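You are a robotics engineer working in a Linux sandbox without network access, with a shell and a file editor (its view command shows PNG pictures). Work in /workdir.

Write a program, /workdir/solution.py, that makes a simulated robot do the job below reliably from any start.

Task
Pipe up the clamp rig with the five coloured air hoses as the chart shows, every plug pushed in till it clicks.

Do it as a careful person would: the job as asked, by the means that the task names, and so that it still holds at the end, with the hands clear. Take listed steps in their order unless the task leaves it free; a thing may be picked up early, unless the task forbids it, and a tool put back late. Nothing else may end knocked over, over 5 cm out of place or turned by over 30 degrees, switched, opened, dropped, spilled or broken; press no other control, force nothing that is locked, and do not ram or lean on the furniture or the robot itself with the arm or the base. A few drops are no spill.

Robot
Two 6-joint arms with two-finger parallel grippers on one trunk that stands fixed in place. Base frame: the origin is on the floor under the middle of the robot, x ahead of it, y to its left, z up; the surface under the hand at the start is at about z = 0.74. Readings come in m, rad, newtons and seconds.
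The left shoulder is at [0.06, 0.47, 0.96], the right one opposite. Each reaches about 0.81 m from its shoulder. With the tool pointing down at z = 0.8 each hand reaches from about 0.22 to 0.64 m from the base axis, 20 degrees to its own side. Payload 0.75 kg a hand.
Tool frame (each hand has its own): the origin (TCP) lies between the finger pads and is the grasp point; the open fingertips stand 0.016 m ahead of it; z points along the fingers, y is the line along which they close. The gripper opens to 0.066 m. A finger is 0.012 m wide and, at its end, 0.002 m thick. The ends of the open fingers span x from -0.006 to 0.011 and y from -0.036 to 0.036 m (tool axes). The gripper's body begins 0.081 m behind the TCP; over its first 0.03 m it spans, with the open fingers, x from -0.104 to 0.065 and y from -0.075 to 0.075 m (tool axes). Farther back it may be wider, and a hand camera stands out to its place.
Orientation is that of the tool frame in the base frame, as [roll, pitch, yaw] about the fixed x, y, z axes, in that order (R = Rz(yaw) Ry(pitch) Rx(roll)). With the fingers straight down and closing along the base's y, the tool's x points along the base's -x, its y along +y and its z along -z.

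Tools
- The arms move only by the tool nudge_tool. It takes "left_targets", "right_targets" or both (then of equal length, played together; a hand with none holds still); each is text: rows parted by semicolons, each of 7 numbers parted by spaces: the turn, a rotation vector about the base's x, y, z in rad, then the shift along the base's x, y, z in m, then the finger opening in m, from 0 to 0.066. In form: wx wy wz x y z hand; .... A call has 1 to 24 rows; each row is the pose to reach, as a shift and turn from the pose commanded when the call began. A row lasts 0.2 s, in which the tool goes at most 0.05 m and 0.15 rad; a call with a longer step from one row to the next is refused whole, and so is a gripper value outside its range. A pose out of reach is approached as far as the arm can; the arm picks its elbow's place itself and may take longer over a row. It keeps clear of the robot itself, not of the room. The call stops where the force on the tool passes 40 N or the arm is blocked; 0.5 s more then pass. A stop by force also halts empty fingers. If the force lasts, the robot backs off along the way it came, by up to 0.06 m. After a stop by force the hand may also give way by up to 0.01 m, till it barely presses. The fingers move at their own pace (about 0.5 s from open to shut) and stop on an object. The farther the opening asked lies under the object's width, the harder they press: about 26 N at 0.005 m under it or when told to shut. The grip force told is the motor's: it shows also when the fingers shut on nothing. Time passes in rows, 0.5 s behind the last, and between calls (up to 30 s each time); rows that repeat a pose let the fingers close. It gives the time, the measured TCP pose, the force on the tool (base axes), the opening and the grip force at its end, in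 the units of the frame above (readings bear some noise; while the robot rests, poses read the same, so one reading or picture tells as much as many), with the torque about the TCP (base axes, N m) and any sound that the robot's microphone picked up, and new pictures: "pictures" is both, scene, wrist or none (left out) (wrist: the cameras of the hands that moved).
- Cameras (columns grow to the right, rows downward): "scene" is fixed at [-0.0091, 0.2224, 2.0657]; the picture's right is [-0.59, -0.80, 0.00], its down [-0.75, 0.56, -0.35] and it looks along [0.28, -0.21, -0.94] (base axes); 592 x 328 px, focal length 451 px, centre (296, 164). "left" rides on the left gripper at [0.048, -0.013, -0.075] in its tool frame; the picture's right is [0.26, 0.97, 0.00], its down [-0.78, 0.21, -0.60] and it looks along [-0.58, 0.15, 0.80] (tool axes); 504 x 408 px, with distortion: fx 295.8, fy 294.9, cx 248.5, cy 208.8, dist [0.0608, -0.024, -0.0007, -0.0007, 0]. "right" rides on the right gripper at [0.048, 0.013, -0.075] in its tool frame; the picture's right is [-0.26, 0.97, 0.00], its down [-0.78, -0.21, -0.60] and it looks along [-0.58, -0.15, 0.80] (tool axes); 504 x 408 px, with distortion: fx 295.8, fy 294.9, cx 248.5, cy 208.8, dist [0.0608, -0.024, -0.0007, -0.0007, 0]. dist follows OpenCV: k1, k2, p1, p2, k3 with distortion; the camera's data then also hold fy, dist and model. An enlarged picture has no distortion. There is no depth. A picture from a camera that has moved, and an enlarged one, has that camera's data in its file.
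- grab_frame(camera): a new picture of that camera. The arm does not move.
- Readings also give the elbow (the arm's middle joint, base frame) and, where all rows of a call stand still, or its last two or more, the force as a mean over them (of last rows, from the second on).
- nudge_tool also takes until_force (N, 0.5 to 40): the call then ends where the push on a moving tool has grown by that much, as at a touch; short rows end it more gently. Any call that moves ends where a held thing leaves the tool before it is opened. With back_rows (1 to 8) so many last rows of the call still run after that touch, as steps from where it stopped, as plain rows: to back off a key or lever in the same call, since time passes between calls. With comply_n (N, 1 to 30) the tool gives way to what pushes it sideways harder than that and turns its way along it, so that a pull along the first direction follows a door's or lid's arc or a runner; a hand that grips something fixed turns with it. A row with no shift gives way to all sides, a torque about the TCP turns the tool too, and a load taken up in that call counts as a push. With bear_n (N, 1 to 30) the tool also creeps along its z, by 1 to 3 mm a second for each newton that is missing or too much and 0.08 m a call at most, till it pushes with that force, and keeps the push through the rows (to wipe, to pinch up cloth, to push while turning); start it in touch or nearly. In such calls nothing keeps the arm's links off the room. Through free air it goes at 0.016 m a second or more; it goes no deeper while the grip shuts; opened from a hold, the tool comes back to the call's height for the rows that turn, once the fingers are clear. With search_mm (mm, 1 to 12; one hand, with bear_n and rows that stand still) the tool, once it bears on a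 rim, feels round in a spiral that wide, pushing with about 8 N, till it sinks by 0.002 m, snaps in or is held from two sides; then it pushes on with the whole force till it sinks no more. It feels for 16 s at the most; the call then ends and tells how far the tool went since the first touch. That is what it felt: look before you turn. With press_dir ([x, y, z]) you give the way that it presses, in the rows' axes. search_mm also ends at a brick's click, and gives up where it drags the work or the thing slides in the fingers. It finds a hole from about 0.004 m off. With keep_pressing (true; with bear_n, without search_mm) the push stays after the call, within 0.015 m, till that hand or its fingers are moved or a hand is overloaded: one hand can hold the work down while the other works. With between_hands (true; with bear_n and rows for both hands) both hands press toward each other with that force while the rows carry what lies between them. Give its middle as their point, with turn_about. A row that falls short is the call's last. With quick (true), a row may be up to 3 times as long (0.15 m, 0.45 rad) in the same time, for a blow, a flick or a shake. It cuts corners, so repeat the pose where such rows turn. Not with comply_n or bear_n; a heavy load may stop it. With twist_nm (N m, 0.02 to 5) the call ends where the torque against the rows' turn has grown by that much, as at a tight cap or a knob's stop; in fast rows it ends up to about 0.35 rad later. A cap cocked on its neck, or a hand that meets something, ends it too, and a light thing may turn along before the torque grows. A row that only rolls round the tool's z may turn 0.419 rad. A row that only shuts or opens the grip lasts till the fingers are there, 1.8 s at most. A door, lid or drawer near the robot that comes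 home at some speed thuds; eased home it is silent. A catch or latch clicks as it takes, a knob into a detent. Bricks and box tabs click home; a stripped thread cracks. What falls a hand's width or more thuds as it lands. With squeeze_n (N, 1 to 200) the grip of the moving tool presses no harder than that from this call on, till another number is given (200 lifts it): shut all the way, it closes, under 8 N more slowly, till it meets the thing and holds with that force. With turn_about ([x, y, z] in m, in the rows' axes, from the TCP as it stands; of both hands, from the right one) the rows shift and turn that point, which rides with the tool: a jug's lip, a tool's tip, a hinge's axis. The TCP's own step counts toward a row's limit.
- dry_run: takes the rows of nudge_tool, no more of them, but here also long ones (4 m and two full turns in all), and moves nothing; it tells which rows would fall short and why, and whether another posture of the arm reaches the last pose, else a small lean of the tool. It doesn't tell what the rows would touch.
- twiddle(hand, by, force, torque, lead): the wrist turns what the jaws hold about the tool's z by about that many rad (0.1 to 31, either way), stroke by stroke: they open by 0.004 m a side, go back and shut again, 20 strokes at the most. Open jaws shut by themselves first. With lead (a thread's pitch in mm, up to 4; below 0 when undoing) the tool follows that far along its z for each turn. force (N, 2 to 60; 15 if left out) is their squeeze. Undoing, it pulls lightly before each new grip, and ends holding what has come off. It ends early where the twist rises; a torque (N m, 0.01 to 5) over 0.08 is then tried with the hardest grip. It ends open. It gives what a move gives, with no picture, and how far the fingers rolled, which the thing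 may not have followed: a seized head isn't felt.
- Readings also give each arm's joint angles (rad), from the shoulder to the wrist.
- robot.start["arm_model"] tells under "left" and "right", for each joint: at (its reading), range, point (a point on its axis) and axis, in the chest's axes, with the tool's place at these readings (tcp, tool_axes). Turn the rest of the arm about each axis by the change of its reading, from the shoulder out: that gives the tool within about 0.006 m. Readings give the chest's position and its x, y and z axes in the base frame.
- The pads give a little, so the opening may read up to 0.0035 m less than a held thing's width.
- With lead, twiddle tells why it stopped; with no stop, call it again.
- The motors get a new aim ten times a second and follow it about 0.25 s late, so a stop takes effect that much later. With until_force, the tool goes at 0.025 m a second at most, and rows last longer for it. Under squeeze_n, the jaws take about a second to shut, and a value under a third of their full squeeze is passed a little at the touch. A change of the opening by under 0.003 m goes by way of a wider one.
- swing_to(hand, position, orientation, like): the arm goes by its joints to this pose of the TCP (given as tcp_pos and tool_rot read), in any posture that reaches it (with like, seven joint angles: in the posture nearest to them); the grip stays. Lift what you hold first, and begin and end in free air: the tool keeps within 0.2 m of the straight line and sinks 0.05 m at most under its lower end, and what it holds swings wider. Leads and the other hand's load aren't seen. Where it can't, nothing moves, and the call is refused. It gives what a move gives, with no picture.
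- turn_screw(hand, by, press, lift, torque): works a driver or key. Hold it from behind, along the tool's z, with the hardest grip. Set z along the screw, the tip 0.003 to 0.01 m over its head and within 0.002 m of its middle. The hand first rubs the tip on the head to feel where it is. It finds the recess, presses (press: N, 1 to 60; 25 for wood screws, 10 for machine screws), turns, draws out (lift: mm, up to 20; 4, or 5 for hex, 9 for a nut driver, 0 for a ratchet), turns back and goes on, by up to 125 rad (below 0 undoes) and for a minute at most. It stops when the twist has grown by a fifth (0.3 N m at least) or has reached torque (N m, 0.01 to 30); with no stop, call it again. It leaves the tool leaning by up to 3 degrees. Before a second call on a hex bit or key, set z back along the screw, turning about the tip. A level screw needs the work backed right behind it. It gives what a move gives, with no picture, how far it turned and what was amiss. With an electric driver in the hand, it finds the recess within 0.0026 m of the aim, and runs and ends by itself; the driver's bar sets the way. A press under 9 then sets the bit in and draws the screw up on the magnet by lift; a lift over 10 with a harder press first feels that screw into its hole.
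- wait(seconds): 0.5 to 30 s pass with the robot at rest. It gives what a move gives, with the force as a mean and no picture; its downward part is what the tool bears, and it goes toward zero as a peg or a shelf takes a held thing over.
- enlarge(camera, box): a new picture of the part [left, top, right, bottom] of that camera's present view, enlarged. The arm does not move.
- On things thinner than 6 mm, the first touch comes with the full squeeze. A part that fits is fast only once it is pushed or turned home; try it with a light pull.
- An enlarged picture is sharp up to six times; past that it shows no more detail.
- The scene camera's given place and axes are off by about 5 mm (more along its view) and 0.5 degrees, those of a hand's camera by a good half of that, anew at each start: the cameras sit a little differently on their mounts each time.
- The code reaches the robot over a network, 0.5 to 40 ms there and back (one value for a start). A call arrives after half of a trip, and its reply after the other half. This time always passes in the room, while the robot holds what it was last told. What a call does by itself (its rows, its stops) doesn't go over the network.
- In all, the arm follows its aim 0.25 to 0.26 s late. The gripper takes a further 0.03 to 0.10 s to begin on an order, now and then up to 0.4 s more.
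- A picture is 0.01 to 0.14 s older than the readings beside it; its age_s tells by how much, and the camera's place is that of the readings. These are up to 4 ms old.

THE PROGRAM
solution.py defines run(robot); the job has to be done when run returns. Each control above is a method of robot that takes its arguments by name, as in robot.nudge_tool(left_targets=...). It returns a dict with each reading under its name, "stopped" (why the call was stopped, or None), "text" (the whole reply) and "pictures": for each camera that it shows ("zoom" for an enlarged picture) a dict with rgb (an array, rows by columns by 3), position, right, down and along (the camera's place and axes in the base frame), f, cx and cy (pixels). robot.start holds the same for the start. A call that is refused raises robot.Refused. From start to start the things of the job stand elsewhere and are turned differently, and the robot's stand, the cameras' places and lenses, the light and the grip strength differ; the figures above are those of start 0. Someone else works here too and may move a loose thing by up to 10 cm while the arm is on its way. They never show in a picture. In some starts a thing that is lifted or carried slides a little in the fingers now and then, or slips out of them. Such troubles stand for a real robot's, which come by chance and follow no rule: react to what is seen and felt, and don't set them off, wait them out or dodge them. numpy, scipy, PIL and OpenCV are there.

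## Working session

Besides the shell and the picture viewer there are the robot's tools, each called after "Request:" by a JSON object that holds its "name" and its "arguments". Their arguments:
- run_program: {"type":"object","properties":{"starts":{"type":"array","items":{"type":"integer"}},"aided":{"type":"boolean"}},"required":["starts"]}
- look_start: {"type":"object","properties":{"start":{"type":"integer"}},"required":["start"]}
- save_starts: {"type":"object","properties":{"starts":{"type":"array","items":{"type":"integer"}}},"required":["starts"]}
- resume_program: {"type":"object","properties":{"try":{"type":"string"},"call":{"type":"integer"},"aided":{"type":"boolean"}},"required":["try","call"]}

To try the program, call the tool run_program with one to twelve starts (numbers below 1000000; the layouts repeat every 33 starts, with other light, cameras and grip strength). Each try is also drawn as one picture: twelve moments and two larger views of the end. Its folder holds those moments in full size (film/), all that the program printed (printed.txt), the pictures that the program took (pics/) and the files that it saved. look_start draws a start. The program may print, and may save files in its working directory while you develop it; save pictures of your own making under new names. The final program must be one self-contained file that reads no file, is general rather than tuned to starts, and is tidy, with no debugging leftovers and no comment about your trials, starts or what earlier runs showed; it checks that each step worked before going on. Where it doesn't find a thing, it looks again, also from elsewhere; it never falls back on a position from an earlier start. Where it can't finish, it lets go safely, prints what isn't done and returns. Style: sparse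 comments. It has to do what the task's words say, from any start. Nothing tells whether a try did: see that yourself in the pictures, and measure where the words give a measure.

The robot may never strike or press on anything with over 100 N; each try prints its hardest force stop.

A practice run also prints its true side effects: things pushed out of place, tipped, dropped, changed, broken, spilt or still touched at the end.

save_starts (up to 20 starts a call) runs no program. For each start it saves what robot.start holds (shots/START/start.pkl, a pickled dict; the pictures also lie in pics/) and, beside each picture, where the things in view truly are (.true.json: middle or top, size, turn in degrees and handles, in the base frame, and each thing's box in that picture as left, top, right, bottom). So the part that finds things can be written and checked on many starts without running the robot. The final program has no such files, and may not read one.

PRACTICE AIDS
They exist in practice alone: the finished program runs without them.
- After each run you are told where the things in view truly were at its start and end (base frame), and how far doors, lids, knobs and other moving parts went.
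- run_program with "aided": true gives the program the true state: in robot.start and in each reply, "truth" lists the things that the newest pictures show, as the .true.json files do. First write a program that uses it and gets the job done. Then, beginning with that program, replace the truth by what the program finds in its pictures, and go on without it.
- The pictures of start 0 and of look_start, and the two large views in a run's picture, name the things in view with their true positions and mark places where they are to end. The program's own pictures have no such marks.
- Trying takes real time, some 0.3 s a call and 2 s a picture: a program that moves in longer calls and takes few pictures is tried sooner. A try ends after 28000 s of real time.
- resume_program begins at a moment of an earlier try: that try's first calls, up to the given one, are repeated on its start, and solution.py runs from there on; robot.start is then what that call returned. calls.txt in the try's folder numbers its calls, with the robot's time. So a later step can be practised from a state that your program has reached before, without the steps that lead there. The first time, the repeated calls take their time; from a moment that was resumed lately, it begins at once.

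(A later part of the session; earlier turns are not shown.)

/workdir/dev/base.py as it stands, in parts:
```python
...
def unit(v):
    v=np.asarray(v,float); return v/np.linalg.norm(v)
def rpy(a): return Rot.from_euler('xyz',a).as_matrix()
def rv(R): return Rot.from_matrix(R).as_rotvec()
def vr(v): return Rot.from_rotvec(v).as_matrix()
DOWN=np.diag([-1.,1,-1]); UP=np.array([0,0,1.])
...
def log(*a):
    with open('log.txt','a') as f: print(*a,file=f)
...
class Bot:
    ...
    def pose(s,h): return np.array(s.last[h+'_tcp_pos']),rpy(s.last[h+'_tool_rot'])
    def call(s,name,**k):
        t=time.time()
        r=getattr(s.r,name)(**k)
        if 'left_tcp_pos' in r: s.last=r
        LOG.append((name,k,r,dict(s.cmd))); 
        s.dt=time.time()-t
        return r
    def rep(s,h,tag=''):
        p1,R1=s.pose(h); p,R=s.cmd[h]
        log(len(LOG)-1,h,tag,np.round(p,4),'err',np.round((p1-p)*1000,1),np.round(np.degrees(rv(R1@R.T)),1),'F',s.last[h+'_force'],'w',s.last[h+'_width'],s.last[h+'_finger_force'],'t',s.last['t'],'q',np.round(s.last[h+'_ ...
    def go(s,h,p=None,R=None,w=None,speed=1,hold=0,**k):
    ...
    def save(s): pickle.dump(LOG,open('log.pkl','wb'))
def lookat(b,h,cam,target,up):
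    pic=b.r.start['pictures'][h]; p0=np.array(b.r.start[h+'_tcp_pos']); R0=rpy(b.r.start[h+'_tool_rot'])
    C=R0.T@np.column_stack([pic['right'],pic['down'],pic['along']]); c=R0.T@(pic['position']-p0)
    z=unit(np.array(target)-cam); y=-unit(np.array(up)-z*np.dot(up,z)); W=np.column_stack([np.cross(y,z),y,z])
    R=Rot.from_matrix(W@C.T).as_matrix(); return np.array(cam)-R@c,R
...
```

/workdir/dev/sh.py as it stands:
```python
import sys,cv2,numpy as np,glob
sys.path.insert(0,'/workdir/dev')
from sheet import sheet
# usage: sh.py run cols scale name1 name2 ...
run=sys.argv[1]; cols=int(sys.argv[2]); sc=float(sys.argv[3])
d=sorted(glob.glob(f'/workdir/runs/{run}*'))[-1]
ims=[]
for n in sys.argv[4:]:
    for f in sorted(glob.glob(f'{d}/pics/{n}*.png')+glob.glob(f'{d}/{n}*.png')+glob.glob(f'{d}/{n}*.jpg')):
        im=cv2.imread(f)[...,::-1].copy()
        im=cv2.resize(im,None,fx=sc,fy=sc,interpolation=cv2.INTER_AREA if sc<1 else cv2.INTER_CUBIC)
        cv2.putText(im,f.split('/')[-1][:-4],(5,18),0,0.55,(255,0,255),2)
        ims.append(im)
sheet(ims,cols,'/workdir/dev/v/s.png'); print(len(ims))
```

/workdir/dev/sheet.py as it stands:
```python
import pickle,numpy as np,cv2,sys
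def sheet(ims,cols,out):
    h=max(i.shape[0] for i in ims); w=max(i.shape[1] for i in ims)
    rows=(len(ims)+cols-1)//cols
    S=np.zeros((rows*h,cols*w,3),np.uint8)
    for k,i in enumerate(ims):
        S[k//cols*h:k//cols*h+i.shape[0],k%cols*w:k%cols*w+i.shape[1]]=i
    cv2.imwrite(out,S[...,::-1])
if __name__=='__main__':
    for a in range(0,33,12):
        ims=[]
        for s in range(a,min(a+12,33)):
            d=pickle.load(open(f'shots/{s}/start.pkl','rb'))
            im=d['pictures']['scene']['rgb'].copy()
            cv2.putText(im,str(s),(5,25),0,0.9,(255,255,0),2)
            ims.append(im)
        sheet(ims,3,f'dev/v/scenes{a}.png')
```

```bash
cd /workdir; cat runs/006*/log.txt | cut -c1-250;  python3 dev/sh.py 006 4 0.8 '00[2-9]_scene' '01*_scene' '02*scene' '*zoom' 
```

```text
1 left go [0.35 0.35 1.1 ] err [ 4.  -3.7  1.4] [-0.7  0.2  0.1] F [7.6, -3.3, 3.5] w 0.0662 0.0 t 2.0 q [ 0.39 -0.13  0.    1.58  0.01  1.69  0.39]  
2 right go [ 0.3904 -0.4658  0.8497] err [-2.1  1.5  2.6] [-0.5 -0.6 -0.4] F [-9.1, 1.0, 1.3] w 0.0349 0.0 t 3.9 q [-0.14  0.52  0.    1.71  0.27  1.55  0.34]  
3 right go [ 0.3527 -0.4413  0.7761] err [ 3.1 -3.9  6.9] [-0.2 -1.1 -0.5] F [2.1, -1.3, 2.2] w 0.0349 0.0 t 4.8 q [-0.11  0.6   0.    1.88  0.31  1.3   0.29]  
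4 right go [ 0.3334 -0.4269  0.7531] err [ 1.6 -3.3  7. ] [-0.2 -1.2 -0.6] F [3.2, -0.6, 4.2] w 0.0349 0.1 t 6.0 q [-0.08  0.62  0.    1.97  0.34  1.19  0.27]  
5 right go [ 0.3334 -0.4269  0.7531] err [ 1.1 -2.4  6. ] [-0.1 -1.2 -0.7] F [4.7, -1.7, 6.6] w 0.0157 31.7 t 7.5 q [-0.08  0.62  0.    1.97  0.34  1.18  0.27]  
    [0.322, -0.424, 0.747] 115.0 90
    [0.346, -0.387, 0.747] 148.0 90
t: 7.5
left_tcp_pos: [0.3525, 0.3482, 1.1011]
left_tool_rot: [-3.13, -0.007, -3.136]
left_force: [4.7, -3.1, 1.4]
left_mean force: [6.26, -2.68, 1.95]
left_ft_torque: [-0.01, -0.17, 0.03]
left_width: 0.0662
left_finger_force: 0.0
left_joint angles: [0.386, -0.133, 0.0, 1.583, 0.014, 1.693, 0.391]
left_elbow: [0.0777, 0.465, 1.2625]
right_tcp_pos: [0.3345, -0.4293, 0.7591]
right_tool_rot: [3.129, -0.679, 2.562]
right_force: [4.7, -1.7, 6.6]
right_mean force: [4.37, -1.21, 4.77]
right_ft_torque: [-0.01, 0.06, 0.07]
right_width: 0.0157
right_finger_force: 31.7
right_joint angles: [-0.079, 0.618, 0.0, 1.972, 0.344, 1.185, 0.269]
right_elbow: [0.2806, -0.4882, 1.171]
right joints allow a turn about the tool's z of: [2.793, -3.316]
chest position: [0.0, 0.0002, 0.9599]
chest axes: [[1.0, 0.0, 0.0], [0.0, 1.0, -0.0001], [0.0, 0.0001, 1.0]]
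7 right go [ 0.3365 -0.4308  0.7931] err [-4.8 -0.  -5.1] [ 0.1  0.4 -0.5] F [6.1, -0.9, -6.5] w 0.0157 31.6 t 8.5 q [-0.08  0.55  0.    1.97  0.33  1.28  0.3 ]  
    [0.319, -0.425, 0.776] 168.0 92
    [0.345, -0.386, 0.747] -176.0 90
8 right go [ 0.3365 -0.4308  0.8731] err [-7.6  0.5 -6.4] [ 0.2  1.2 -0.5] F [-0.9, -0.7, -6.5] w 0.0157 32.5 t 9.9 q [-0.08  0.36  0.    1.96  0.32  1.49  0.37]  
    [0.317, -0.425, 0.855] 170.0 92
    [0.342, -0.373, 0.748] -131.0 89
9 right go [ 0.3365 -0.4308  0.9731] err [-3.  -1.  -7.1] [-0.   1.2 -0.4] F [-0.9, 0.3, -5.2] w 0.0157 32.0 t 11.4 q [-0.08  0.18  0.    1.82  0.32  1.78  0.46]  
    [0.322, -0.426, 0.953] 177.0 92
    [0.417, -0.417, 0.758] -101.0 35
10 right go [ 0.3365 -0.4308  1.0931] err [ 3.2 -1.6 -6. ] [-0.1  1.2 -0.5] F [-0.1, 1.1, -5.5] w 0.0157 31.7 t 13.2 q [-0.08  0.11  0.    1.51  0.38  2.15  0.61]  
    [0.329, -0.425, 1.074] 175.0 92
    [0.433, -0.47, 0.79] -151.0 11
11 right go [ 0.42   -0.3     1.0531] err [-3.3 -1.7  1.3] [-0.   0.1  0.3] F [-8.9, -5.1, -4.0] w 0.0157 32.1 t 15.5 q [ 0.48  0.09  0.    1.48 -0.08  1.53  1.05]  
    [0.417, -0.301, 1.038] -33.0 47
    [0.531, -0.305, 0.841] -106.0 14
12 right go [ 0.42   -0.3     1.0531] err [ 1.8  2.7 -5.6] [-1.1  0.6  0.6] F [7.2, 5.7, 0.3] w 0.0157 31.7 t 18.1 q [ 0.83  0.    0.    1.85 -0.91  1.27  1.66]  
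    [0.431, -0.3, 1.037] -31.0 3
    [0.471, -0.24, 0.927] -38.0 12
    [0.431, -0.3, 1.037] -31.0 3
    [0.481, -0.249, 0.925] -41.0 12
    [0.431, -0.3, 1.037] -31.0 3
    [0.487, -0.252, 0.924] -42.0 11
    [0.431, -0.3, 1.037] -31.0 3
    [0.487, -0.252, 0.924] -42.0 11
    [0.431, -0.3, 1.037] -31.0 3
    [0.486, -0.253, 0.923] -42.0 11
    [0.431, -0.3, 1.037] -31.0 3
    [0.486, -0.253, 0.923] -42.0 11
    [0.43, -0.3, 1.037] -31.0 3
    [0.486, -0.253, 0.923] -42.0 11
25 right go [ 0.42   -0.3     0.9531] err [-1.6  1.8  6.5] [ 0.1 -0.5  0.4] F [0.2, 0.2, 2.9] w 0.0157 31.9 t 25.6 q [ 0.84  0.11  0.    2.05 -1.02  1.09  1.96]  
    [0.428, -0.3, 0.948] -31.0 2
    [0.488, -0.25, 0.827] -44.0 9
26 right go [ 0.42   -0.3     0.8531] err [-1.7  1.5  6.1] [ 0.1 -0.7  0.3] F [1.7, 1.5, 2.3] w 0.0157 32.0 t 27.0 q [ 0.84  0.34  0.    2.14 -1.21  0.95  2.31]  
    [0.427, -0.301, 0.847] -31.0 3
    [0.48, -0.256, 0.76] -40.0 11
18
```

View /workdir/dev/v/s.png

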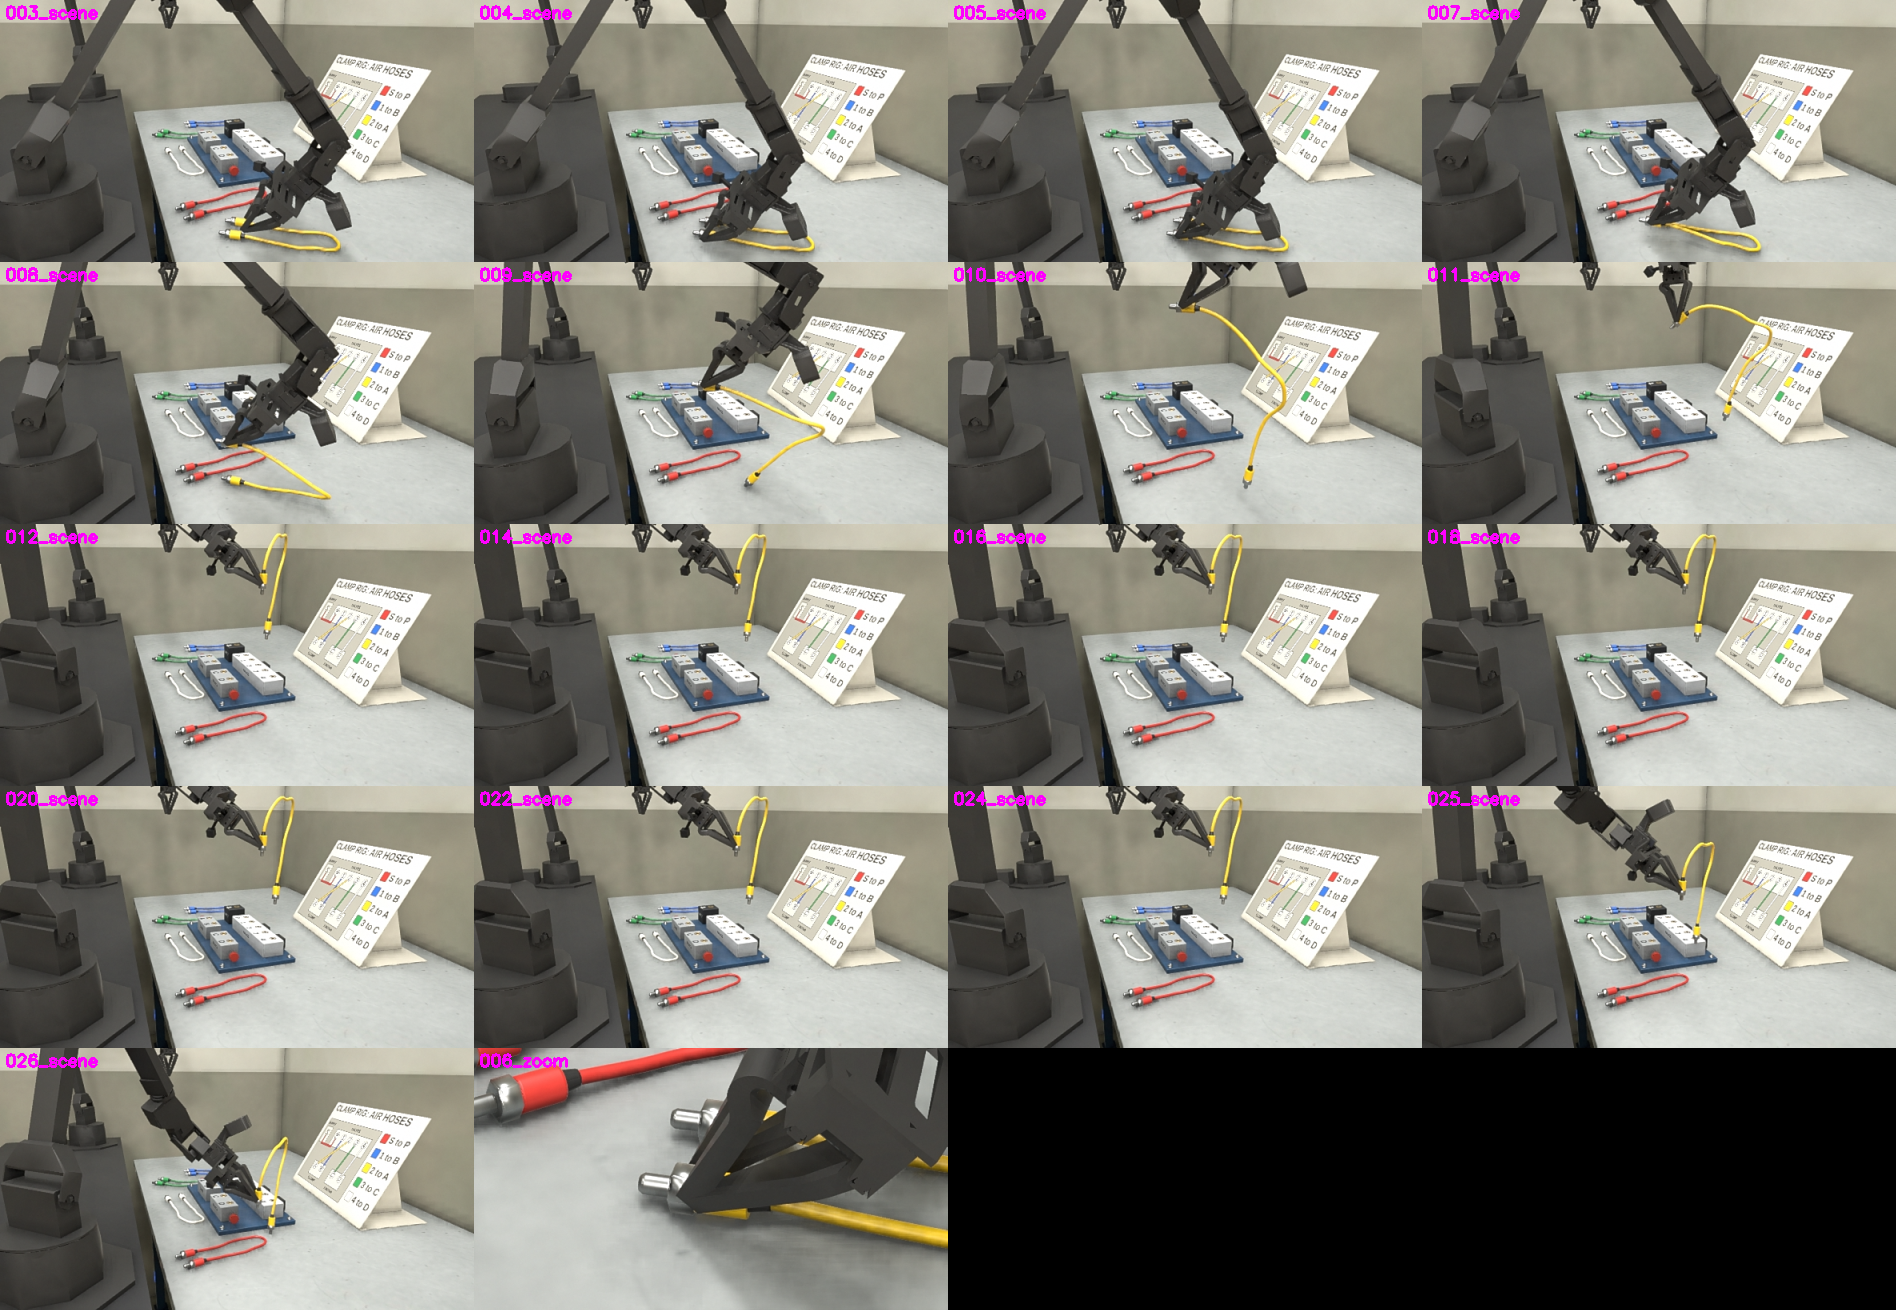

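```bash
cd /workdir; python3 dev/sh.py 006 3 1 '00[3-5]_right' '009_right' '012_right' '026_right' 
```

```text
6
```

View /workdir/dev/v/s.png

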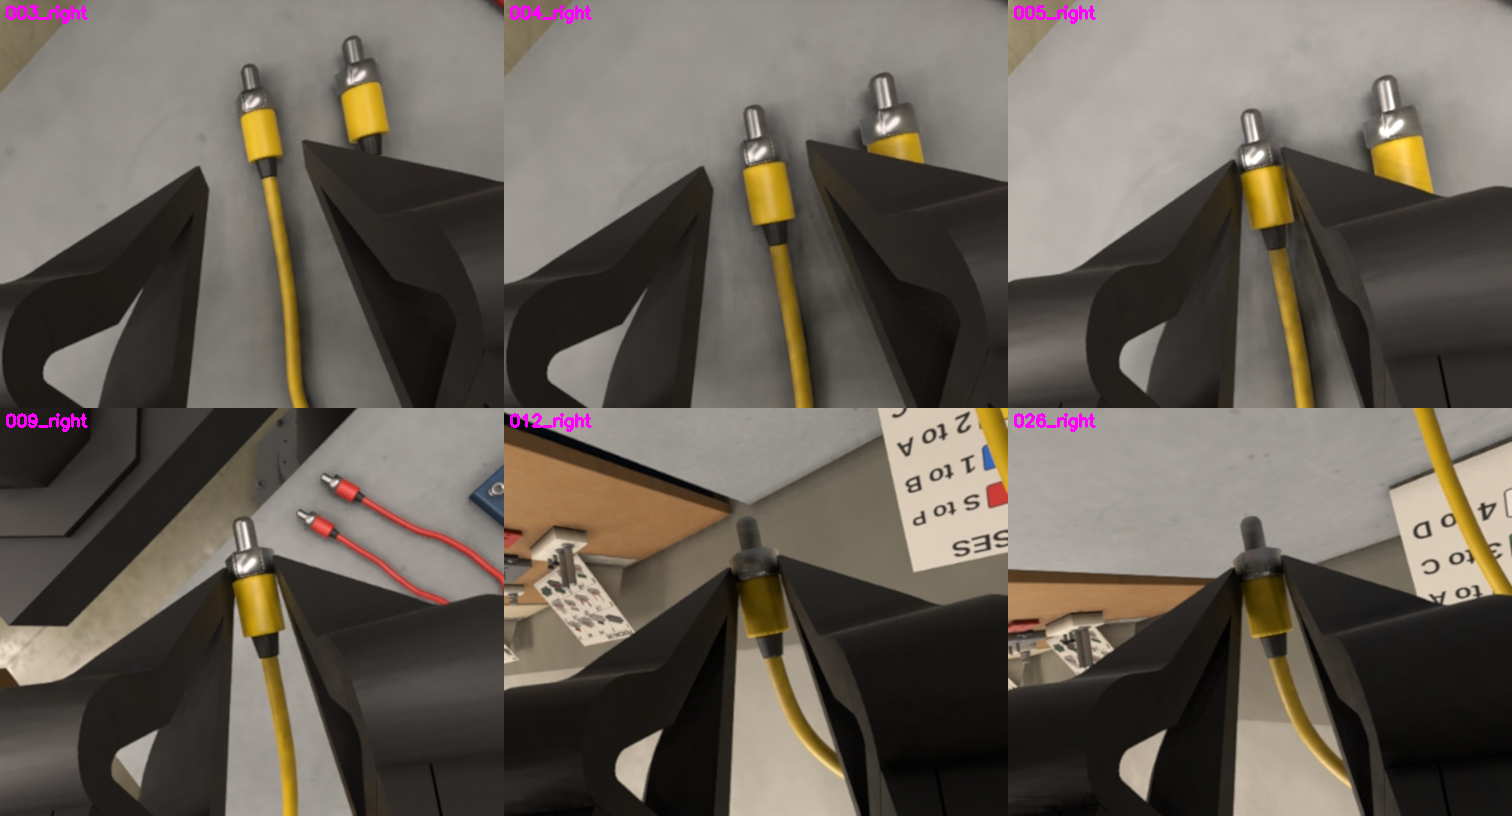

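```bash
cd /workdir; cat > dev/kin.py <<'E'
SIDE={'left':-1,'right':1}
L1,L2,L3,KNEE=0.30594,0.3,0.1997,0.19740
QLO=np.array([-3.054,-1.815,0.035,-3.054,-1.832,-3.054]); QHI=np.array([3.054,1.2217,3.106,3.054,2.199,3.054])
def Rz(a): c,s=np.cos(a),np.sin(a); return np.array([[c,-s,0],[s,c,0],[0,0,1.]])
def Ry(a): c,s=np.cos(a),np.sin(a); return np.array([[c,0,s],[0,1,0],[-s,0,c]])
def shoulder(h): return np.array([0.06,-0.47*SIDE[h],0.96])
def fk(h,q,full=False):
    s=SIDE[h]; A=Rz(s*q[0]); e=shoulder(h)+L1*(A@Ry(q[1]+KNEE))[:,2]
    B=A@Ry(q[1]+q[2]); w=e+L2*B[:,2]; R=B@Rz(s*q[3])@Ry(q[4])@Rz(s*q[5])
    if full: return w+L3*R[:,2],R,e,w
    return w+L3*R[:,2],R
def ik(h,p,R,near=None,margin=0.03):
    s=SIDE[h]; w=p-L3*R[:,2]-shoulder(h); r=np.hypot(w[0],w[1]); D=np.hypot(r,w[2])
    if D>L1+L2-0.004 or D<0.1: return None
    az=np.arctan2(w[1],w[0]); t1=np.arctan2(r,w[2])-np.arccos((D*D+L1*L1-L2*L2)/(2*D*L1))
    t2=np.arctan2(r-L1*np.sin(t1),w[2]-L1*np.cos(t1)); M=(Rz(az)@Ry(t2)).T@R
    a=np.arctan2(M[1,2],M[0,2]); bb=np.arccos(np.clip(M[2,2],-1,1)); c=np.arctan2(M[2,1],-M[2,0])
    q=np.array([s*az,t1-KNEE,t2-t1+KNEE,s*a,bb,s*c])
    if np.any(q<QLO+margin) or np.any(q>QHI-margin): return None
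    return q
def joints(r,h): return np.array(r[h+'_joint angles'])[[0,1,3,4,5,6]]
def goq(b,h,q,w=None,hold=0,**k):
    p0,R0=b.cmd[h]; q0=ik(h,p0,R0,margin=-.1)
    if q0 is None: q0=joints(b.last,h)
    if w is not None: b.w[h]=w
    n=1
    while True:
        P=[fk(h,q0+(q-q0)*i/n) for i in range(n+1)]; P[0]=(p0,R0)
        if all(np.linalg.norm(a[0]-c[0])<.045 and np.linalg.norm(rv(a[1]@c[1].T))<.14 for a,c in zip(P,P[1:])) or n>100: break
        n+=1
    P=P[1:]+[P[-1]]*hold
    while P:
        p0,R0=b.cmd[h]; C,P=P[:24],P[24:]; b.cmd[h]=C[-1]
        rows=';'.join(' '.join('%.5f'%x for x in (*rv(R@R0.T),*(p-p0),min(b.w[h],.066))) for p,R in C)
        r=b.call('nudge_tool',**{h+'_targets':rows},**(k if not P else {}))
        if r['stopped']: b.rep(h,'stop'); b.cmd[h]=b.pose(h); return r
    b.rep(h,'goq'); return r
E
cat > dev/e4.py <<'E'
def run(robot):
    b=Bot(robot); rng=np.random.default_rng(int(robot.start['left_tcp_pos'][0]*1e4))
    park={'left':[0.3,0.45,1.05],'right':[0.3,-0.45,1.05]}
    for h in park: b.go(h,park[h],DOWN)
    for h in park:
        Q=[]
        while len(Q)<22:
            T=np.array([0.45,-0.03,0.79])+rng.normal(size=3)*[.02,.04,0]
            el=np.radians(rng.uniform(30,88)); az=rng.uniform(np.pi*.45,np.pi*1.55); d=rng.uniform(.2,.33)
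            cam=T+d*np.array([np.cos(el)*np.cos(az),np.cos(el)*np.sin(az),np.sin(el)])
            v=unit(T-cam); up=vr(v*rng.normal()*.5)@np.array([np.cos(az),np.sin(az),-1.0])
            up=unit(up-v*(up@v))
            p,R=lookat(b,h,cam,cam+v*np.cos(.3)-up*np.sin(.3),up)
            q=ik(h,p,R,margin=.15)
            if q is None or p[2]<.88 or p[0]>.47 or q[4]<.3 or R[2,2]>-.6: continue
            Q.append(q)
        q=joints(b.last,h)
        while Q:
            q=Q.pop(int(np.argmin([np.linalg.norm(x-q) for x in Q])))
            goq(b,h,q,hold=2,pictures='wrist')
        goq(b,h,ik(h,np.array(park[h]),DOWN))
    for x in (0,1): b.call('enlarge',camera='scene',box=[100+x*150,60,350+x*150,260])
    b.save()
E
cat dev/base.py dev/kin.py dev/e4.py > solution.py
python3 - <<'E'
exec(open('/workdir/solution.py').read())
d=pickle.load(open('/workdir/shots/0/start.pkl','rb'))
for h in SIDE:
    p,R=fk(h,joints(d,h)); print(p-d[h+'_tcp_pos'],rv(R@rpy(d[h+'_tool_rot']).T), ik(h,p,R)-joints(d,h))
L=pickle.load(open('/workdir/runs/006_start15/log.pkl','rb'))
for n,k,r,c in L[::3]:
    if 't' in r and 'right_tcp_pos' in r:
        h='right';p,R=fk(h,joints(r,h)); print(p-r[h+'_tcp_pos'],rv(R@rpy(r[h+'_tool_rot']).T))
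E
```

```text
[ 0.0003 -0.0003  0.0003] [-0.0018  0.001   0.0005] [ 0.  0.  0. -0. -0. -0.]
[ 0.0002  0.     -0.0002] [-0.0004  0.0005  0.0004] [ 0.  0. -0. -0.  0.  0.]
[ 0.0001  0.0003 -0.0001] [0.0016 0.0003 0.0004]
[-0.0003  0.0002 -0.0003] [0.0015 0.002  0.0007]
[ 0.0005  0.     -0.0001] [-0.0001 -0.0001  0.0008]
[0.0001 0.0009 0.0002] [0.0001 0.0016 0.0029]
[ 0.0003  0.0006 -0.0001] [-0.0006  0.0006  0.002 ]
[ 0.0001  0.0005 -0.0001] [ 0.0005 -0.0001  0.0016]
```

Request:
{"name": "run_program", "arguments": {"starts": [13,0,8], "aided": true}}

```text
start 13: the program ran to its end; ended at 100 s after 51 calls; force stops 0; side effects: none; picture: runs/007_start13/film.png
truly, at the start (base frame, m): red air hose middle [0.373, -0.26, 0.744]; red hose plug middle [0.263, -0.245, 0.747], turned 164.0 degrees; red hose plug middle [0.275, -0.205, 0.747], turned 164.0 degrees; blue air hose middle [0.542, 0.382, 0.744]; blue hose plug middle [0.437, 0.344, 0.747], turned -172.0 degrees; blue hose plug middle [0.43, 0.385, 0.747], turned -170.0 degrees; yellow air hose middle [0.449, -0.37, 0.744]; yellow hose plug middle [0.361, -0.439, 0.747], turned -152.0 degrees; yellow hose plug middle [0.341, -0.402, 0.747], turned -152.0 degrees; green air hose middle [0.377, 0.187, 0.744]; green hose plug middle [0.271, 0.152, 0.747], turned -174.0 degrees; green hose plug middle [0.266, 0.193, 0.747], turned -172.0 degrees; white air hose middle [0.255, -0.042, 0.744]; white hose plug middle [0.272, 0.069, 0.747], turned 69.0 degrees; white hose plug middle [0.312, 0.055, 0.747], turned 71.0 degrees; hose chart middle [0.772, -0.107, 0.873], turned -82.0 degrees
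truly, at the end (base frame, m): red air hose middle [0.373, -0.26, 0.744]; red hose plug middle [0.263, -0.245, 0.747], turned 164.0 degrees; red hose plug middle [0.275, -0.205, 0.747], turned 164.0 degrees; blue air hose middle [0.542, 0.382, 0.744]; blue hose plug middle [0.437, 0.344, 0.747], turned -172.0 degrees; blue hose plug middle [0.43, 0.385, 0.747], turned -170.0 degrees; yellow air hose middle [0.449, -0.37, 0.744]; yellow hose plug middle [0.361, -0.439, 0.747], turned -152.0 degrees; yellow hose plug middle [0.341, -0.402, 0.747], turned -152.0 degrees; green air hose middle [0.377, 0.187, 0.744]; green hose plug middle [0.271, 0.152, 0.747], turned -174.0 degrees; green hose plug middle [0.266, 0.193, 0.747], turned -172.0 degrees; white air hose middle [0.255, -0.042, 0.744]; white hose plug middle [0.272, 0.069, 0.747], turned 69.0 degrees; white hose plug middle [0.312, 0.055, 0.747], turned 71.0 degrees

start 0: the program ran to its end; ended at 114 s after 52 calls; force stops 0; side effects: none; picture: runs/007_start0/film.png
truly, at the start (base frame, m): red air hose middle [0.536, -0.268, 0.744]; red hose plug middle [0.44, -0.326, 0.748], turned -154.0 degrees; red hose plug middle [0.425, -0.287, 0.747], turned -158.0 degrees; blue air hose middle [0.495, 0.279, 0.744]; blue hose plug middle [0.389, 0.313, 0.747], turned 151.0 degrees; blue hose plug middle [0.408, 0.35, 0.747], turned 153.0 degrees; yellow air hose middle [0.399, -0.344, 0.744]; yellow hose plug middle [0.295, -0.336, 0.747], turned -180.0 degrees; yellow hose plug middle [0.296, -0.294, 0.748], turned 178.0 degrees; green air hose middle [0.418, 0.157, 0.744]; green hose plug middle [0.305, 0.175, 0.747], turned 146.0 degrees; green hose plug middle [0.329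, 0.209, 0.747], turned 144.0 degrees; white air hose middle [0.271, -0.177, 0.744]; white hose plug middle [0.25, -0.067, 0.747], turned 89.0 degrees; white hose plug middle [0.292, -0.067, 0.747], turned 91.0 degrees; hose chart middle [0.754, 0.003, 0.873], turned -101.0 degrees
truly, at the end (base frame, m): red air hose middle [0.536, -0.268, 0.744]; red hose plug middle [0.44, -0.326, 0.748], turned -154.0 degrees; red hose plug middle [0.425, -0.287, 0.747], turned -158.0 degrees; blue air hose middle [0.495, 0.279, 0.744]; blue hose plug middle [0.389, 0.313, 0.747], turned 151.0 degrees; blue hose plug middle [0.408, 0.35, 0.747], turned 153.0 degrees; yellow air hose middle [0.399, -0.344, 0.744]; yellow hose plug middle [0.295, -0.336, 0.747], turned -180.0 degrees; yellow hose plug middle [0.296, -0.294, 0.748], turned 178.0 degrees; green air hose middle [0.418, 0.157, 0.744]; green hose plug middle [0.305, 0.175, 0.747], turned 146.0 degrees; green hose plug middle [0.329, 0.209, 0.747], turned 144.0 degrees; white air hose middle [0.271, -0.177, 0.744]; white hose plug middle [0.25, -0.067, 0.747], turned 89.0 degrees; white hose plug middle [0.292, -0.067, 0.747], turned 91.0 degrees

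start 8: the program ran to its end; ended at 101 s after 50 calls; force stops 0; side effects: none; picture: runs/007_start8/film.png
truly, at the start (base frame, m): red air hose middle [0.374, -0.255, 0.744]; red hose plug middle [0.271, -0.234, 0.747], turned 170.0 degrees; red hose plug middle [0.279, -0.192, 0.747], turned 169.0 degrees; blue air hose middle [0.5, 0.351, 0.744]; blue hose plug middle [0.41, 0.285, 0.747], turned -155.0 degrees; blue hose plug middle [0.392, 0.323, 0.747], turned -154.0 degrees; yellow air hose middle [0.491, -0.365, 0.744]; yellow hose plug middle [0.384, -0.4, 0.747], turned -173.0 degrees; yellow hose plug middle [0.379, -0.358, 0.747], turned -172.0 degrees; green air hose middle [0.392, 0.154, 0.746]; green hose plug middle [0.294, 0.116, 0.747], turned 101.0 degrees; green hose plug middle [0.319, 0.149, 0.748], turned -39.0 degrees; white air hose middle [0.318, -0.099, 0.744]; white hose plug middle [0.272, 0.003, 0.747], turned 102.0 degrees; white hose plug middle [0.313, 0.013, 0.747], turned 104.0 degrees; hose chart middle [0.771, -0.059, 0.873], turned -79.0 degrees
truly, at the end (base frame, m): red air hose middle [0.374, -0.255, 0.744]; red hose plug middle [0.271, -0.234, 0.747], turned 170.0 degrees; red hose plug middle [0.279, -0.192, 0.747], turned 169.0 degrees; blue air hose middle [0.5, 0.351, 0.744]; blue hose plug middle [0.41, 0.285, 0.747], turned -155.0 degrees; blue hose plug middle [0.392, 0.323, 0.747], turned -154.0 degrees; yellow air hose middle [0.491, -0.365, 0.744]; yellow hose plug middle [0.384, -0.4, 0.747], turned -173.0 degrees; yellow hose plug middle [0.379, -0.358, 0.747], turned -172.0 degrees; green air hose middle [0.392, 0.154, 0.746]; green hose plug middle [0.294, 0.116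, 0.747], turned 101.0 degrees; green hose plug middle [0.319, 0.149, 0.748], turned -39.0 degrees; white air hose middle [0.318, -0.099, 0.744]; white hose plug middle [0.272, 0.003, 0.747], turned 102.0 degrees; white hose plug middle [0.313, 0.013, 0.747], turned 104.0 degrees
```

```bash
cd /workdir; ls -la --time-style=full-iso runs/007*/printed.txt runs/007*/solution.py | cut -c30-; cat > dev/rings.py <<'E'
def Kof(pic): return np.array([[pic['f'],0,pic['cx']],[0,pic.get('fy',pic['f']),pic['cy']],[0,0,1.]])
def Cof(pic):
    u,_,vt=np.linalg.svd(np.column_stack([pic['right'],pic['down'],pic['along']])); return u@vt
def norm_pts(pic,uv): return cv2.undistortPoints(np.array(uv,float).reshape(-1,1,2),Kof(pic),np.array(pic.get('dist',np.zeros(5)))).reshape(-1,2)
def rings(pic):
    im=cv2.GaussianBlur(pic['rgb'].astype(np.float32),(0,0),.6)
    y=((im[...,0]+im[...,1])/2-im[...,2])/(im.mean(2)+30)
    y-=np.median(y)
    m=(y>.16).astype(np.uint8); out=[]
    n,lab,st,ce=cv2.connectedComponentsWithStats(m)
    for i in range(1,n):
        x0,y0,w,h,a=st[i]
        if a<15 or w>70 or h>70 or x0==0 or y0==0 or x0+w>=m.shape[1] or y0+h>=m.shape[0]: continue
        P=np.argwhere(lab==i)[:,::-1].astype(np.float32); H=cv2.convexHull(P)
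        if len(H)<6: continue
        e=cv2.fitEllipse(H); A=np.pi*e[1][0]*e[1][1]/4
        if abs(cv2.contourArea(H)/A-.96)>.07 or a>.95*A or a<.4*A: continue
        c=np.round(e[0]).astype(int)
        if m[c[1],c[0]]: continue
        out.append((*e[0],max(e[1])))
    return np.array(out).reshape(-1,3)
E
cat > dev/t1.py <<'E'
for f in ('base','kin','rings','sheet'): exec(open(f'/workdir/dev/{f}.py').read().split("if __name__")[0])
L=pickle.load(open('/workdir/runs/007_start13/log.pkl','rb'))
ims=[]
for i,(n,k,r,c) in enumerate(L):
    for cam,pic in r.get('pictures',{}).items():
        if cam in SIDE and i>0:
            im=pic['rgb'].copy(); R=rings(pic)
            for u,v,d in R: cv2.circle(im,(int(u),int(v)),int(d),(255,0,255),1)
            cv2.putText(im,str(i),(5,25),0,.8,(255,0,255),2)
            ims.append(cv2.resize(im,None,fx=.7,fy=.7,interpolation=cv2.INTER_AREA))
sheet(ims[::3],5,'/workdir/dev/v/s.png')
E
python3 dev/t1.py
```

```text
 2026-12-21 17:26:38.907869275 +0000 runs/007_start0/printed.txt
 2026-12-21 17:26:37.858209986 +0000 runs/007_start0/solution.py
 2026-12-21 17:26:38.646217019 +0000 runs/007_start13/printed.txt
 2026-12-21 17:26:37.590592621 +0000 runs/007_start13/solution.py
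 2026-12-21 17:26:38.555869260 +0000 runs/007_start8/printed.txt
 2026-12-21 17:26:37.497120035 +0000 runs/007_start8/solution.py
```

View /workdir/dev/v/s.png

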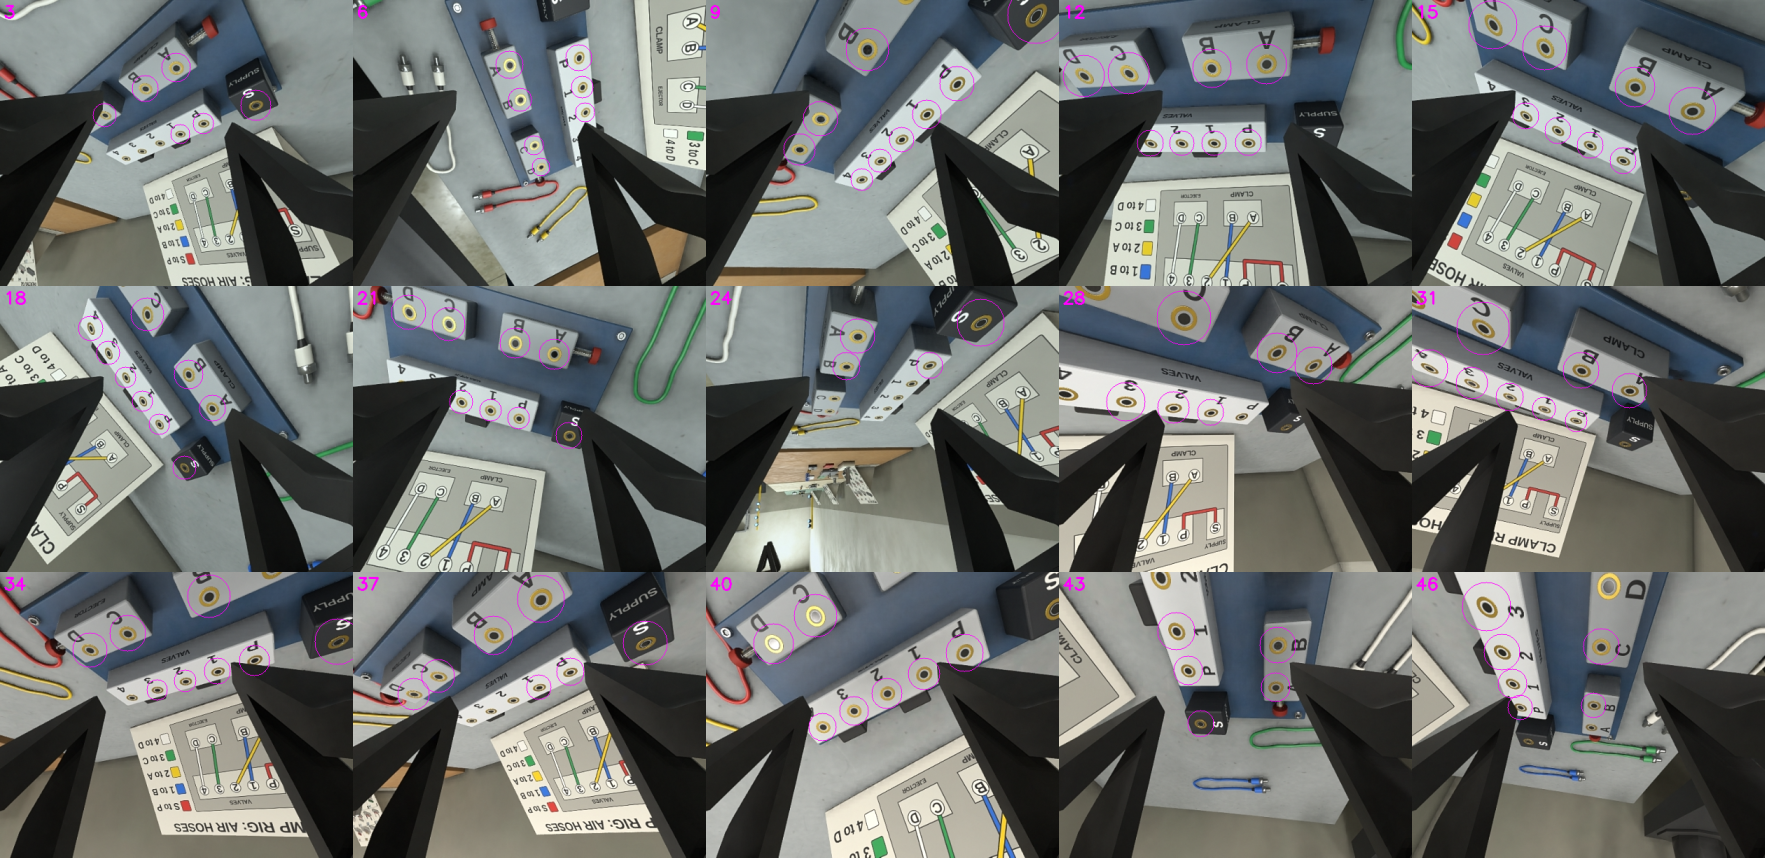

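```bash
cd /workdir; cat > dev/t2.py <<'E'
for f in ('base','kin','rings','sheet'): exec(open(f'/workdir/dev/{f}.py').read().split("if __name__")[0])
for s in (13,0):
  L=pickle.load(open(f'/workdir/runs/007_start{s}/log.pkl','rb'))
  for i,(n,k,r,c) in enumerate(L):
    for cam,pic in r.get('pictures',{}).items():
        if cam in SIDE and i>0:
            R=rings(pic)
            if len(R)<9: continue
            d=np.c_[norm_pts(pic,R[:,:2]),np.ones(len(R))]@Cof(pic).T
            P=pic['position']+d*((0.785-pic['position'][2])/d[:,2])[:,None]
            P=P[np.lexsort((P[:,1],P[:,0]>P[:,0].mean()-.01))]
            print(s,i,cam,' '.join('%d,%d'%tuple(p[:2]*1000) for p in P))
E
python3 dev/t2.py
```

```text
13 9 left 412,-165 414,-112 416,-22 521,-188 523,-141 525,-93 526,-45 528,3 541,93
13 18 left 422,-114 426,-22 428,33 533,-195 536,-146 539,-97 541,-47 544,2 564,94
13 41 right 408,-108 409,-13 410,42 517,-182 518,-134 519,-85 519,-35 520,13 528,108
0 5 left 401,-201 402,-137 404,-32 405,28 524,-229 524,-171 524,-114 523,-58 530,87
0 6 left 397,-187 399,-127 402,-27 404,30 515,-212 515,-158 516,-105 517,-53 517,-1
0 33 right 409,-191 412,-132 419,-35 422,20 522,-220 524,-166 526,-114 528,-63 530,-14
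0 34 right 404,-189 408,-130 415,-33 419,21 517,-216 519,-164 521,-112 524,-61 526,-12
```

```bash
cd /workdir; cat > dev/t3.py <<'E'
for f in ('base','kin','rings','sheet'): exec(open(f'/workdir/dev/{f}.py').read().split("if __name__")[0])
from scipy.optimize import least_squares
import itertools
names='S P 1 2 3 4 A B C D'.split()
M0=np.array([[5,170,5],[0,90,0],[0,45,0],[0,0,0],[0,-45,0],[0,-90,0],[-100,115,0],[-100,65,0],[-100,-25,0],[-100,-75,0]])/1000.
def assoc(pic,W,R):
    C=Cof(pic); uv=norm_pts(pic,R[:,:2]); X=(W-pic['position'])@C; best=(0,)
    rays=np.c_[uv,np.ones(len(uv))]; rays/=np.linalg.norm(rays,axis=1)[:,None]
    for i in range(len(W)):
        for j in range(len(uv)):
            a=unit(X[i]); ang=np.arccos(a@rays[j])
            if ang>.16: continue
            d=X@vr(unit(np.cross(a,rays[j]))*ang).T; 
            E=np.linalg.norm(d[:,None]-rays[None]*np.linalg.norm(d,axis=1)[:,None,None],axis=2)
            sc=np.exp(-(E.min(0)/.012)**2).sum()-ang*3
            if sc>best[0]: best=(sc,E.argmin(0),E.min(0))
    if best[0]==0: return None
    k=best[2]<.02; return best[1][k],uv[k]
views=[]; rigs={13:[.505,-.09,.795,.04],0:[.51,-.11,.795,-.03],8:None}
for s in rigs:
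  L=pickle.load(open(f'/workdir/runs/007_start{s}/log.pkl','rb'))
  V=[(i,cam,pic,rings(pic),r) for i,(n,k,r,c) in enumerate(L) for cam,pic in r.get('pictures',{}).items() if cam in SIDE and i>0]
  V=[v for v in V if len(v[3])>=5]
  if rigs[s] is None:
    P=[]
    for i,cam,pic,R,r in V:
        d=np.c_[norm_pts(pic,R[:,:2]),np.ones(len(R))]@Cof(pic).T; P+=list(pic['position']+d*((0.795-pic['position'][2])/d[:,2])[:,None])
    P=np.array(P); best=0
    for x,y,a in itertools.product(np.arange(.45,.58,.01),np.arange(-.15,.1,.01),np.arange(-.25,.25,.05)):
        W=M0@Rz(a).T+[x,y,.795]; sc=np.exp(-(np.linalg.norm(P[:,None]-W[None],axis=2).min(1)/.012)**2).sum()
        if sc>best: best=sc; rigs[s]=[x,y,.795,a]
  W=M0@Rz(rigs[s][3]).T+rigs[s][:3]
  for i,cam,pic,R,r in V:
    a=assoc(pic,W,R)
    if a is not None and len(a[0])>=5 and len(set(a[0]))==len(a[0]): views.append((s,i,cam,pic,a[0],a[1],r))
print(len(views),rigs)
S=list(rigs)
def unpack(x):
    M=x[:30].reshape(10,3); G=x[30:42].reshape(3,4); return M,G,x[42:].reshape(-1,6)
def res(x):
    M,G,E=unpack(x); out=[M[3]*1e5,[(M[1,0]-M[5,0])*1e5]]
    for (s,i,cam,pic,idx,uv,r),e in zip(views,E):
        g=G[S.index(s)]; W=M[idx]@Rz(g[3]).T+g[:3]; tcp=np.array(r[cam+'_tcp_pos']); D=vr(e[3:])
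        X=(W-(tcp+e[:3]+D@(pic['position']-tcp)))@(D@Cof(pic))
        out+=[((X[:,:2]/X[:,2:]-uv)*296/.3).ravel(),e[:3]/.006,e[3:]/.05]
    return np.concatenate(out)
x=np.r_[M0.ravel(),np.ravel([rigs[s] for s in S]),np.zeros(6*len(views))]
from scipy.sparse import lil_matrix
J=lil_matrix((len(res(x)),len(x))); J[:,:42]=1; k=4
for n,v in enumerate(views): m=2*len(v[4])+6; J[k:k+m,42+6*n:48+6*n]=1; k+=m
from scipy.optimize._numdiff import approx_derivative,group_columns
grp=group_columns(J)
for it in range(25):
    r=res(x); w=1/np.sqrt(1+(r/(20 if it<8 else 2))**2); A=approx_derivative(res,x,sparsity=(J,grp),method='2-point').toarray()*w[:,None]
    x-=np.linalg.solve(A.T@A+1e-3*np.eye(len(x)),A.T@(r*w))
M,G,E=unpack(x); print(np.median(abs(res(x))))
for n,m in zip(names,M): print(n,np.round(m*1000,1))
print(G)
for v,e in list(zip(views,E))[:36]: print(v[0],v[1],v[2][0],len(v[4]),np.round(e[:3]*1000,1),np.round(np.degrees(e[3:]),1),np.round(joints(v[6],v[2]),2))
pickle.dump((views,M,G,E,S),open('/workdir/dev/ba.pkl','wb'))
E
time python3 dev/t3.py
```

```text
93 {13: [0.505, -0.09, 0.795, 0.04], 0: [0.51, -0.11, 0.795, -0.03], 8: [np.float64(0.52), np.float64(-0.07999999999999993), 0.795, np.float64(-5.551115123125783e-17)]}
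0.17158842769812035
S [ -0.  177.9   8.2]
P [-0.  94.8 -0.9]
1 [-0.  47.4 -0.5]
2 [-0. -0.  0.]
3 [ -0.  -47.4   0.5]
4 [ -0.  -94.8   0.9]
A [-106.8  120.4    0.3]
B [-106.8   67.1    0.7]
C [-106.7  -22.8    1.5]
D [-106.6  -76.1    2. ]
[[ 0.5161 -0.0919  0.7926 -0.012 ]
 [ 0.5143 -0.0977  0.7948 -0.0227]
 [ 0.5171 -0.0779  0.7942  0.025 ]]
13 3 l 6 [1.1 1.9 3.4] [-1.7  2.2  1.1] [ 0.96  0.25  1.6  -0.08  0.98  0.04]
13 4 l 7 [3.6 1.5 4.3] [-1.9  2.   1.3] [ 0.87  0.39  1.62  0.1   0.69 -0.55]
13 5 l 7 [ 5.3 -0.8  4.2] [-2.1  1.7  1. ] [ 0.77  0.39  1.44  0.02  1.05 -1.05]
13 6 l 7 [4.9 1.  4.2] [-2.2  1.8  0.4] [ 1.07  0.46  1.09 -0.34  1.46 -1.02]
13 7 l 7 [4.3 1.5 3.7] [-1.9  1.7  0. ] [ 0.79  0.71  0.64  0.08  1.68 -0.76]
13 9 l 9 [-0.1  2.1  5.8] [-1.7  2.2  0.4] [ 1.06  0.92  0.58 -0.25  1.53 -0.13]
13 11 l 7 [-2.8  2.8  4.1] [-1.4  2.6  1.1] [ 1.2   0.7   1.13 -0.51  1.22  0.78]
13 12 l 8 [-2.6  0.5  5.5] [-1.4  2.6  0.9] [ 0.98  0.6   1.18 -0.1   1.14  0.6 ]
13 13 l 5 [-3.5 -3.5  6. ] [-1.8  2.7  0.8] [0.82 0.56 1.28 0.1  1.12 0.99]
13 14 l 7 [-2.5 -1.6  6.7] [-1.7  2.9  0.8] [0.91 0.46 1.47 0.17 0.87 1.02]
13 15 l 8 [-3.4  0.6  4.7] [-1.5  2.9  1. ] [ 1.06  0.62  1.27 -0.2   0.82  1.13]
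13 16 l 8 [-2.7  0.3  3.3] [-1.5  2.8  1.2] [ 1.04  0.41  1.56 -0.33  0.81  1.13]
13 18 l 9 [-1.2 -0.3  4.4] [-1.6  3.2  1.1] [ 1.12  0.24  1.78 -0.34  0.52  1.81]
13 19 l 5 [-3.8 -4.2  4.2] [-2.   3.   0.9] [ 1.03  0.44  1.48 -0.28  0.87  2.02]
13 20 l 5 [-1.6 -2.8  3.1] [-1.9  3.2  1. ] [ 1.26  0.45  1.55 -0.77  0.86  2.88]
13 21 l 8 [-2.8  0.3  6. ] [-1.6  2.5 -0.1] [0.86 0.77 0.59 0.14 1.69 0.83]
13 22 l 5 [ 6.8 -0.4  4.4] [-2.1  1.6  1.2] [ 0.58  0.66  1.32  0.76  1.03 -1.47]
13 23 l 5 [ 7.9 -0.4  4.7] [-2.1  1.7  1.3] [ 0.7   0.28  1.72  0.52  0.77 -1.58]
13 26 r 6 [-2.2  0.2 -2.8] [-1.5 -0.9  1.1] [ 1.01  0.24  1.72 -0.29  0.86 -0.1 ]
13 27 r 6 [-3.9  1.7 -2.4] [-1.5 -0.9  1.3] [ 0.92  0.2   1.89 -0.11  0.57  0.05]
13 28 r 6 [-4.4  1.3 -2.4] [-1.7 -0.9  1.2] [ 0.79  0.28  1.86  0.17  0.51 -0.03]
13 29 r 7 [-1.2 -0.3 -4. ] [-1.5 -1.2  0.6] [ 0.96  0.44  1.31 -0.09  1.18  0.08]
13 30 r 8 [-0.2  2.6 -2.9] [-1.4 -1.2  0.9] [ 1.01  0.3   1.55 -0.27  1.04  0.56]
13 31 r 8 [-0.6  2.5 -2.3] [-1.2 -1.1  1.3] [ 1.2   0.53  1.48 -0.58  1.03  0.85]
13 32 r 5 [-1.   2.2 -2.7] [-1.1 -1.1  1.2] [ 1.25  0.6   1.32 -0.58  1.    0.76]
13 33 r 8 [ 2.1  3.1 -3. ] [-1.1 -1.4  1. ] [ 1.25  0.55  1.22 -0.5   1.39  0.98]
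13 34 r 8 [ 4.   2.9 -2.2] [-1.3 -1.5  0.9] [ 1.13  0.61  1.15 -0.44  1.4   1.43]
13 35 r 5 [ 4.3  3.9 -0.6] [-1.  -1.5  1.1] [ 1.35  0.75  1.02 -0.69  1.45  1.73]
13 36 r 6 [ 6.   1.3 -1.6] [-1.4 -1.6  0.6] [ 1.1   0.72  0.92 -0.38  1.41  1.96]
13 37 r 7 [ 4.8  1.  -2. ] [-1.3 -1.5  0.3] [ 1.18  1.04  0.45 -0.47  1.68  1.56]
13 38 r 7 [ 3.8  0.3 -5.8] [-1.9 -1.3 -0.2] [0.78 0.95 0.49 0.18 1.68 1.48]
13 39 r 7 [ 4.5 -0.8 -6.2] [-1.9 -1.3 -0.2] [0.78 0.92 0.54 0.17 1.72 1.7 ]
13 40 r 7 [ 1.5  1.2 -5.3] [-1.9 -1.1 -0.3] [0.72 0.89 0.53 0.16 1.74 1.  ]
13 41 r 9 [-0.9 -0.3 -4.8] [-1.7 -0.9 -0.3] [ 0.86  0.76  0.61  0.01  1.78 -0.05]
13 42 r 8 [-2.7 -4.  -4. ] [-1.9 -1.   0.4] [ 0.84  0.59  1.06 -0.1   1.43 -0.77]
13 43 r 5 [-2.4 -5.  -5.1] [-1.9 -0.9  0.3] [ 0.83  0.62  1.04  0.    1.3  -0.89]
real	0m33.932s
user	0m35.243s
sys	0m1.056s
```

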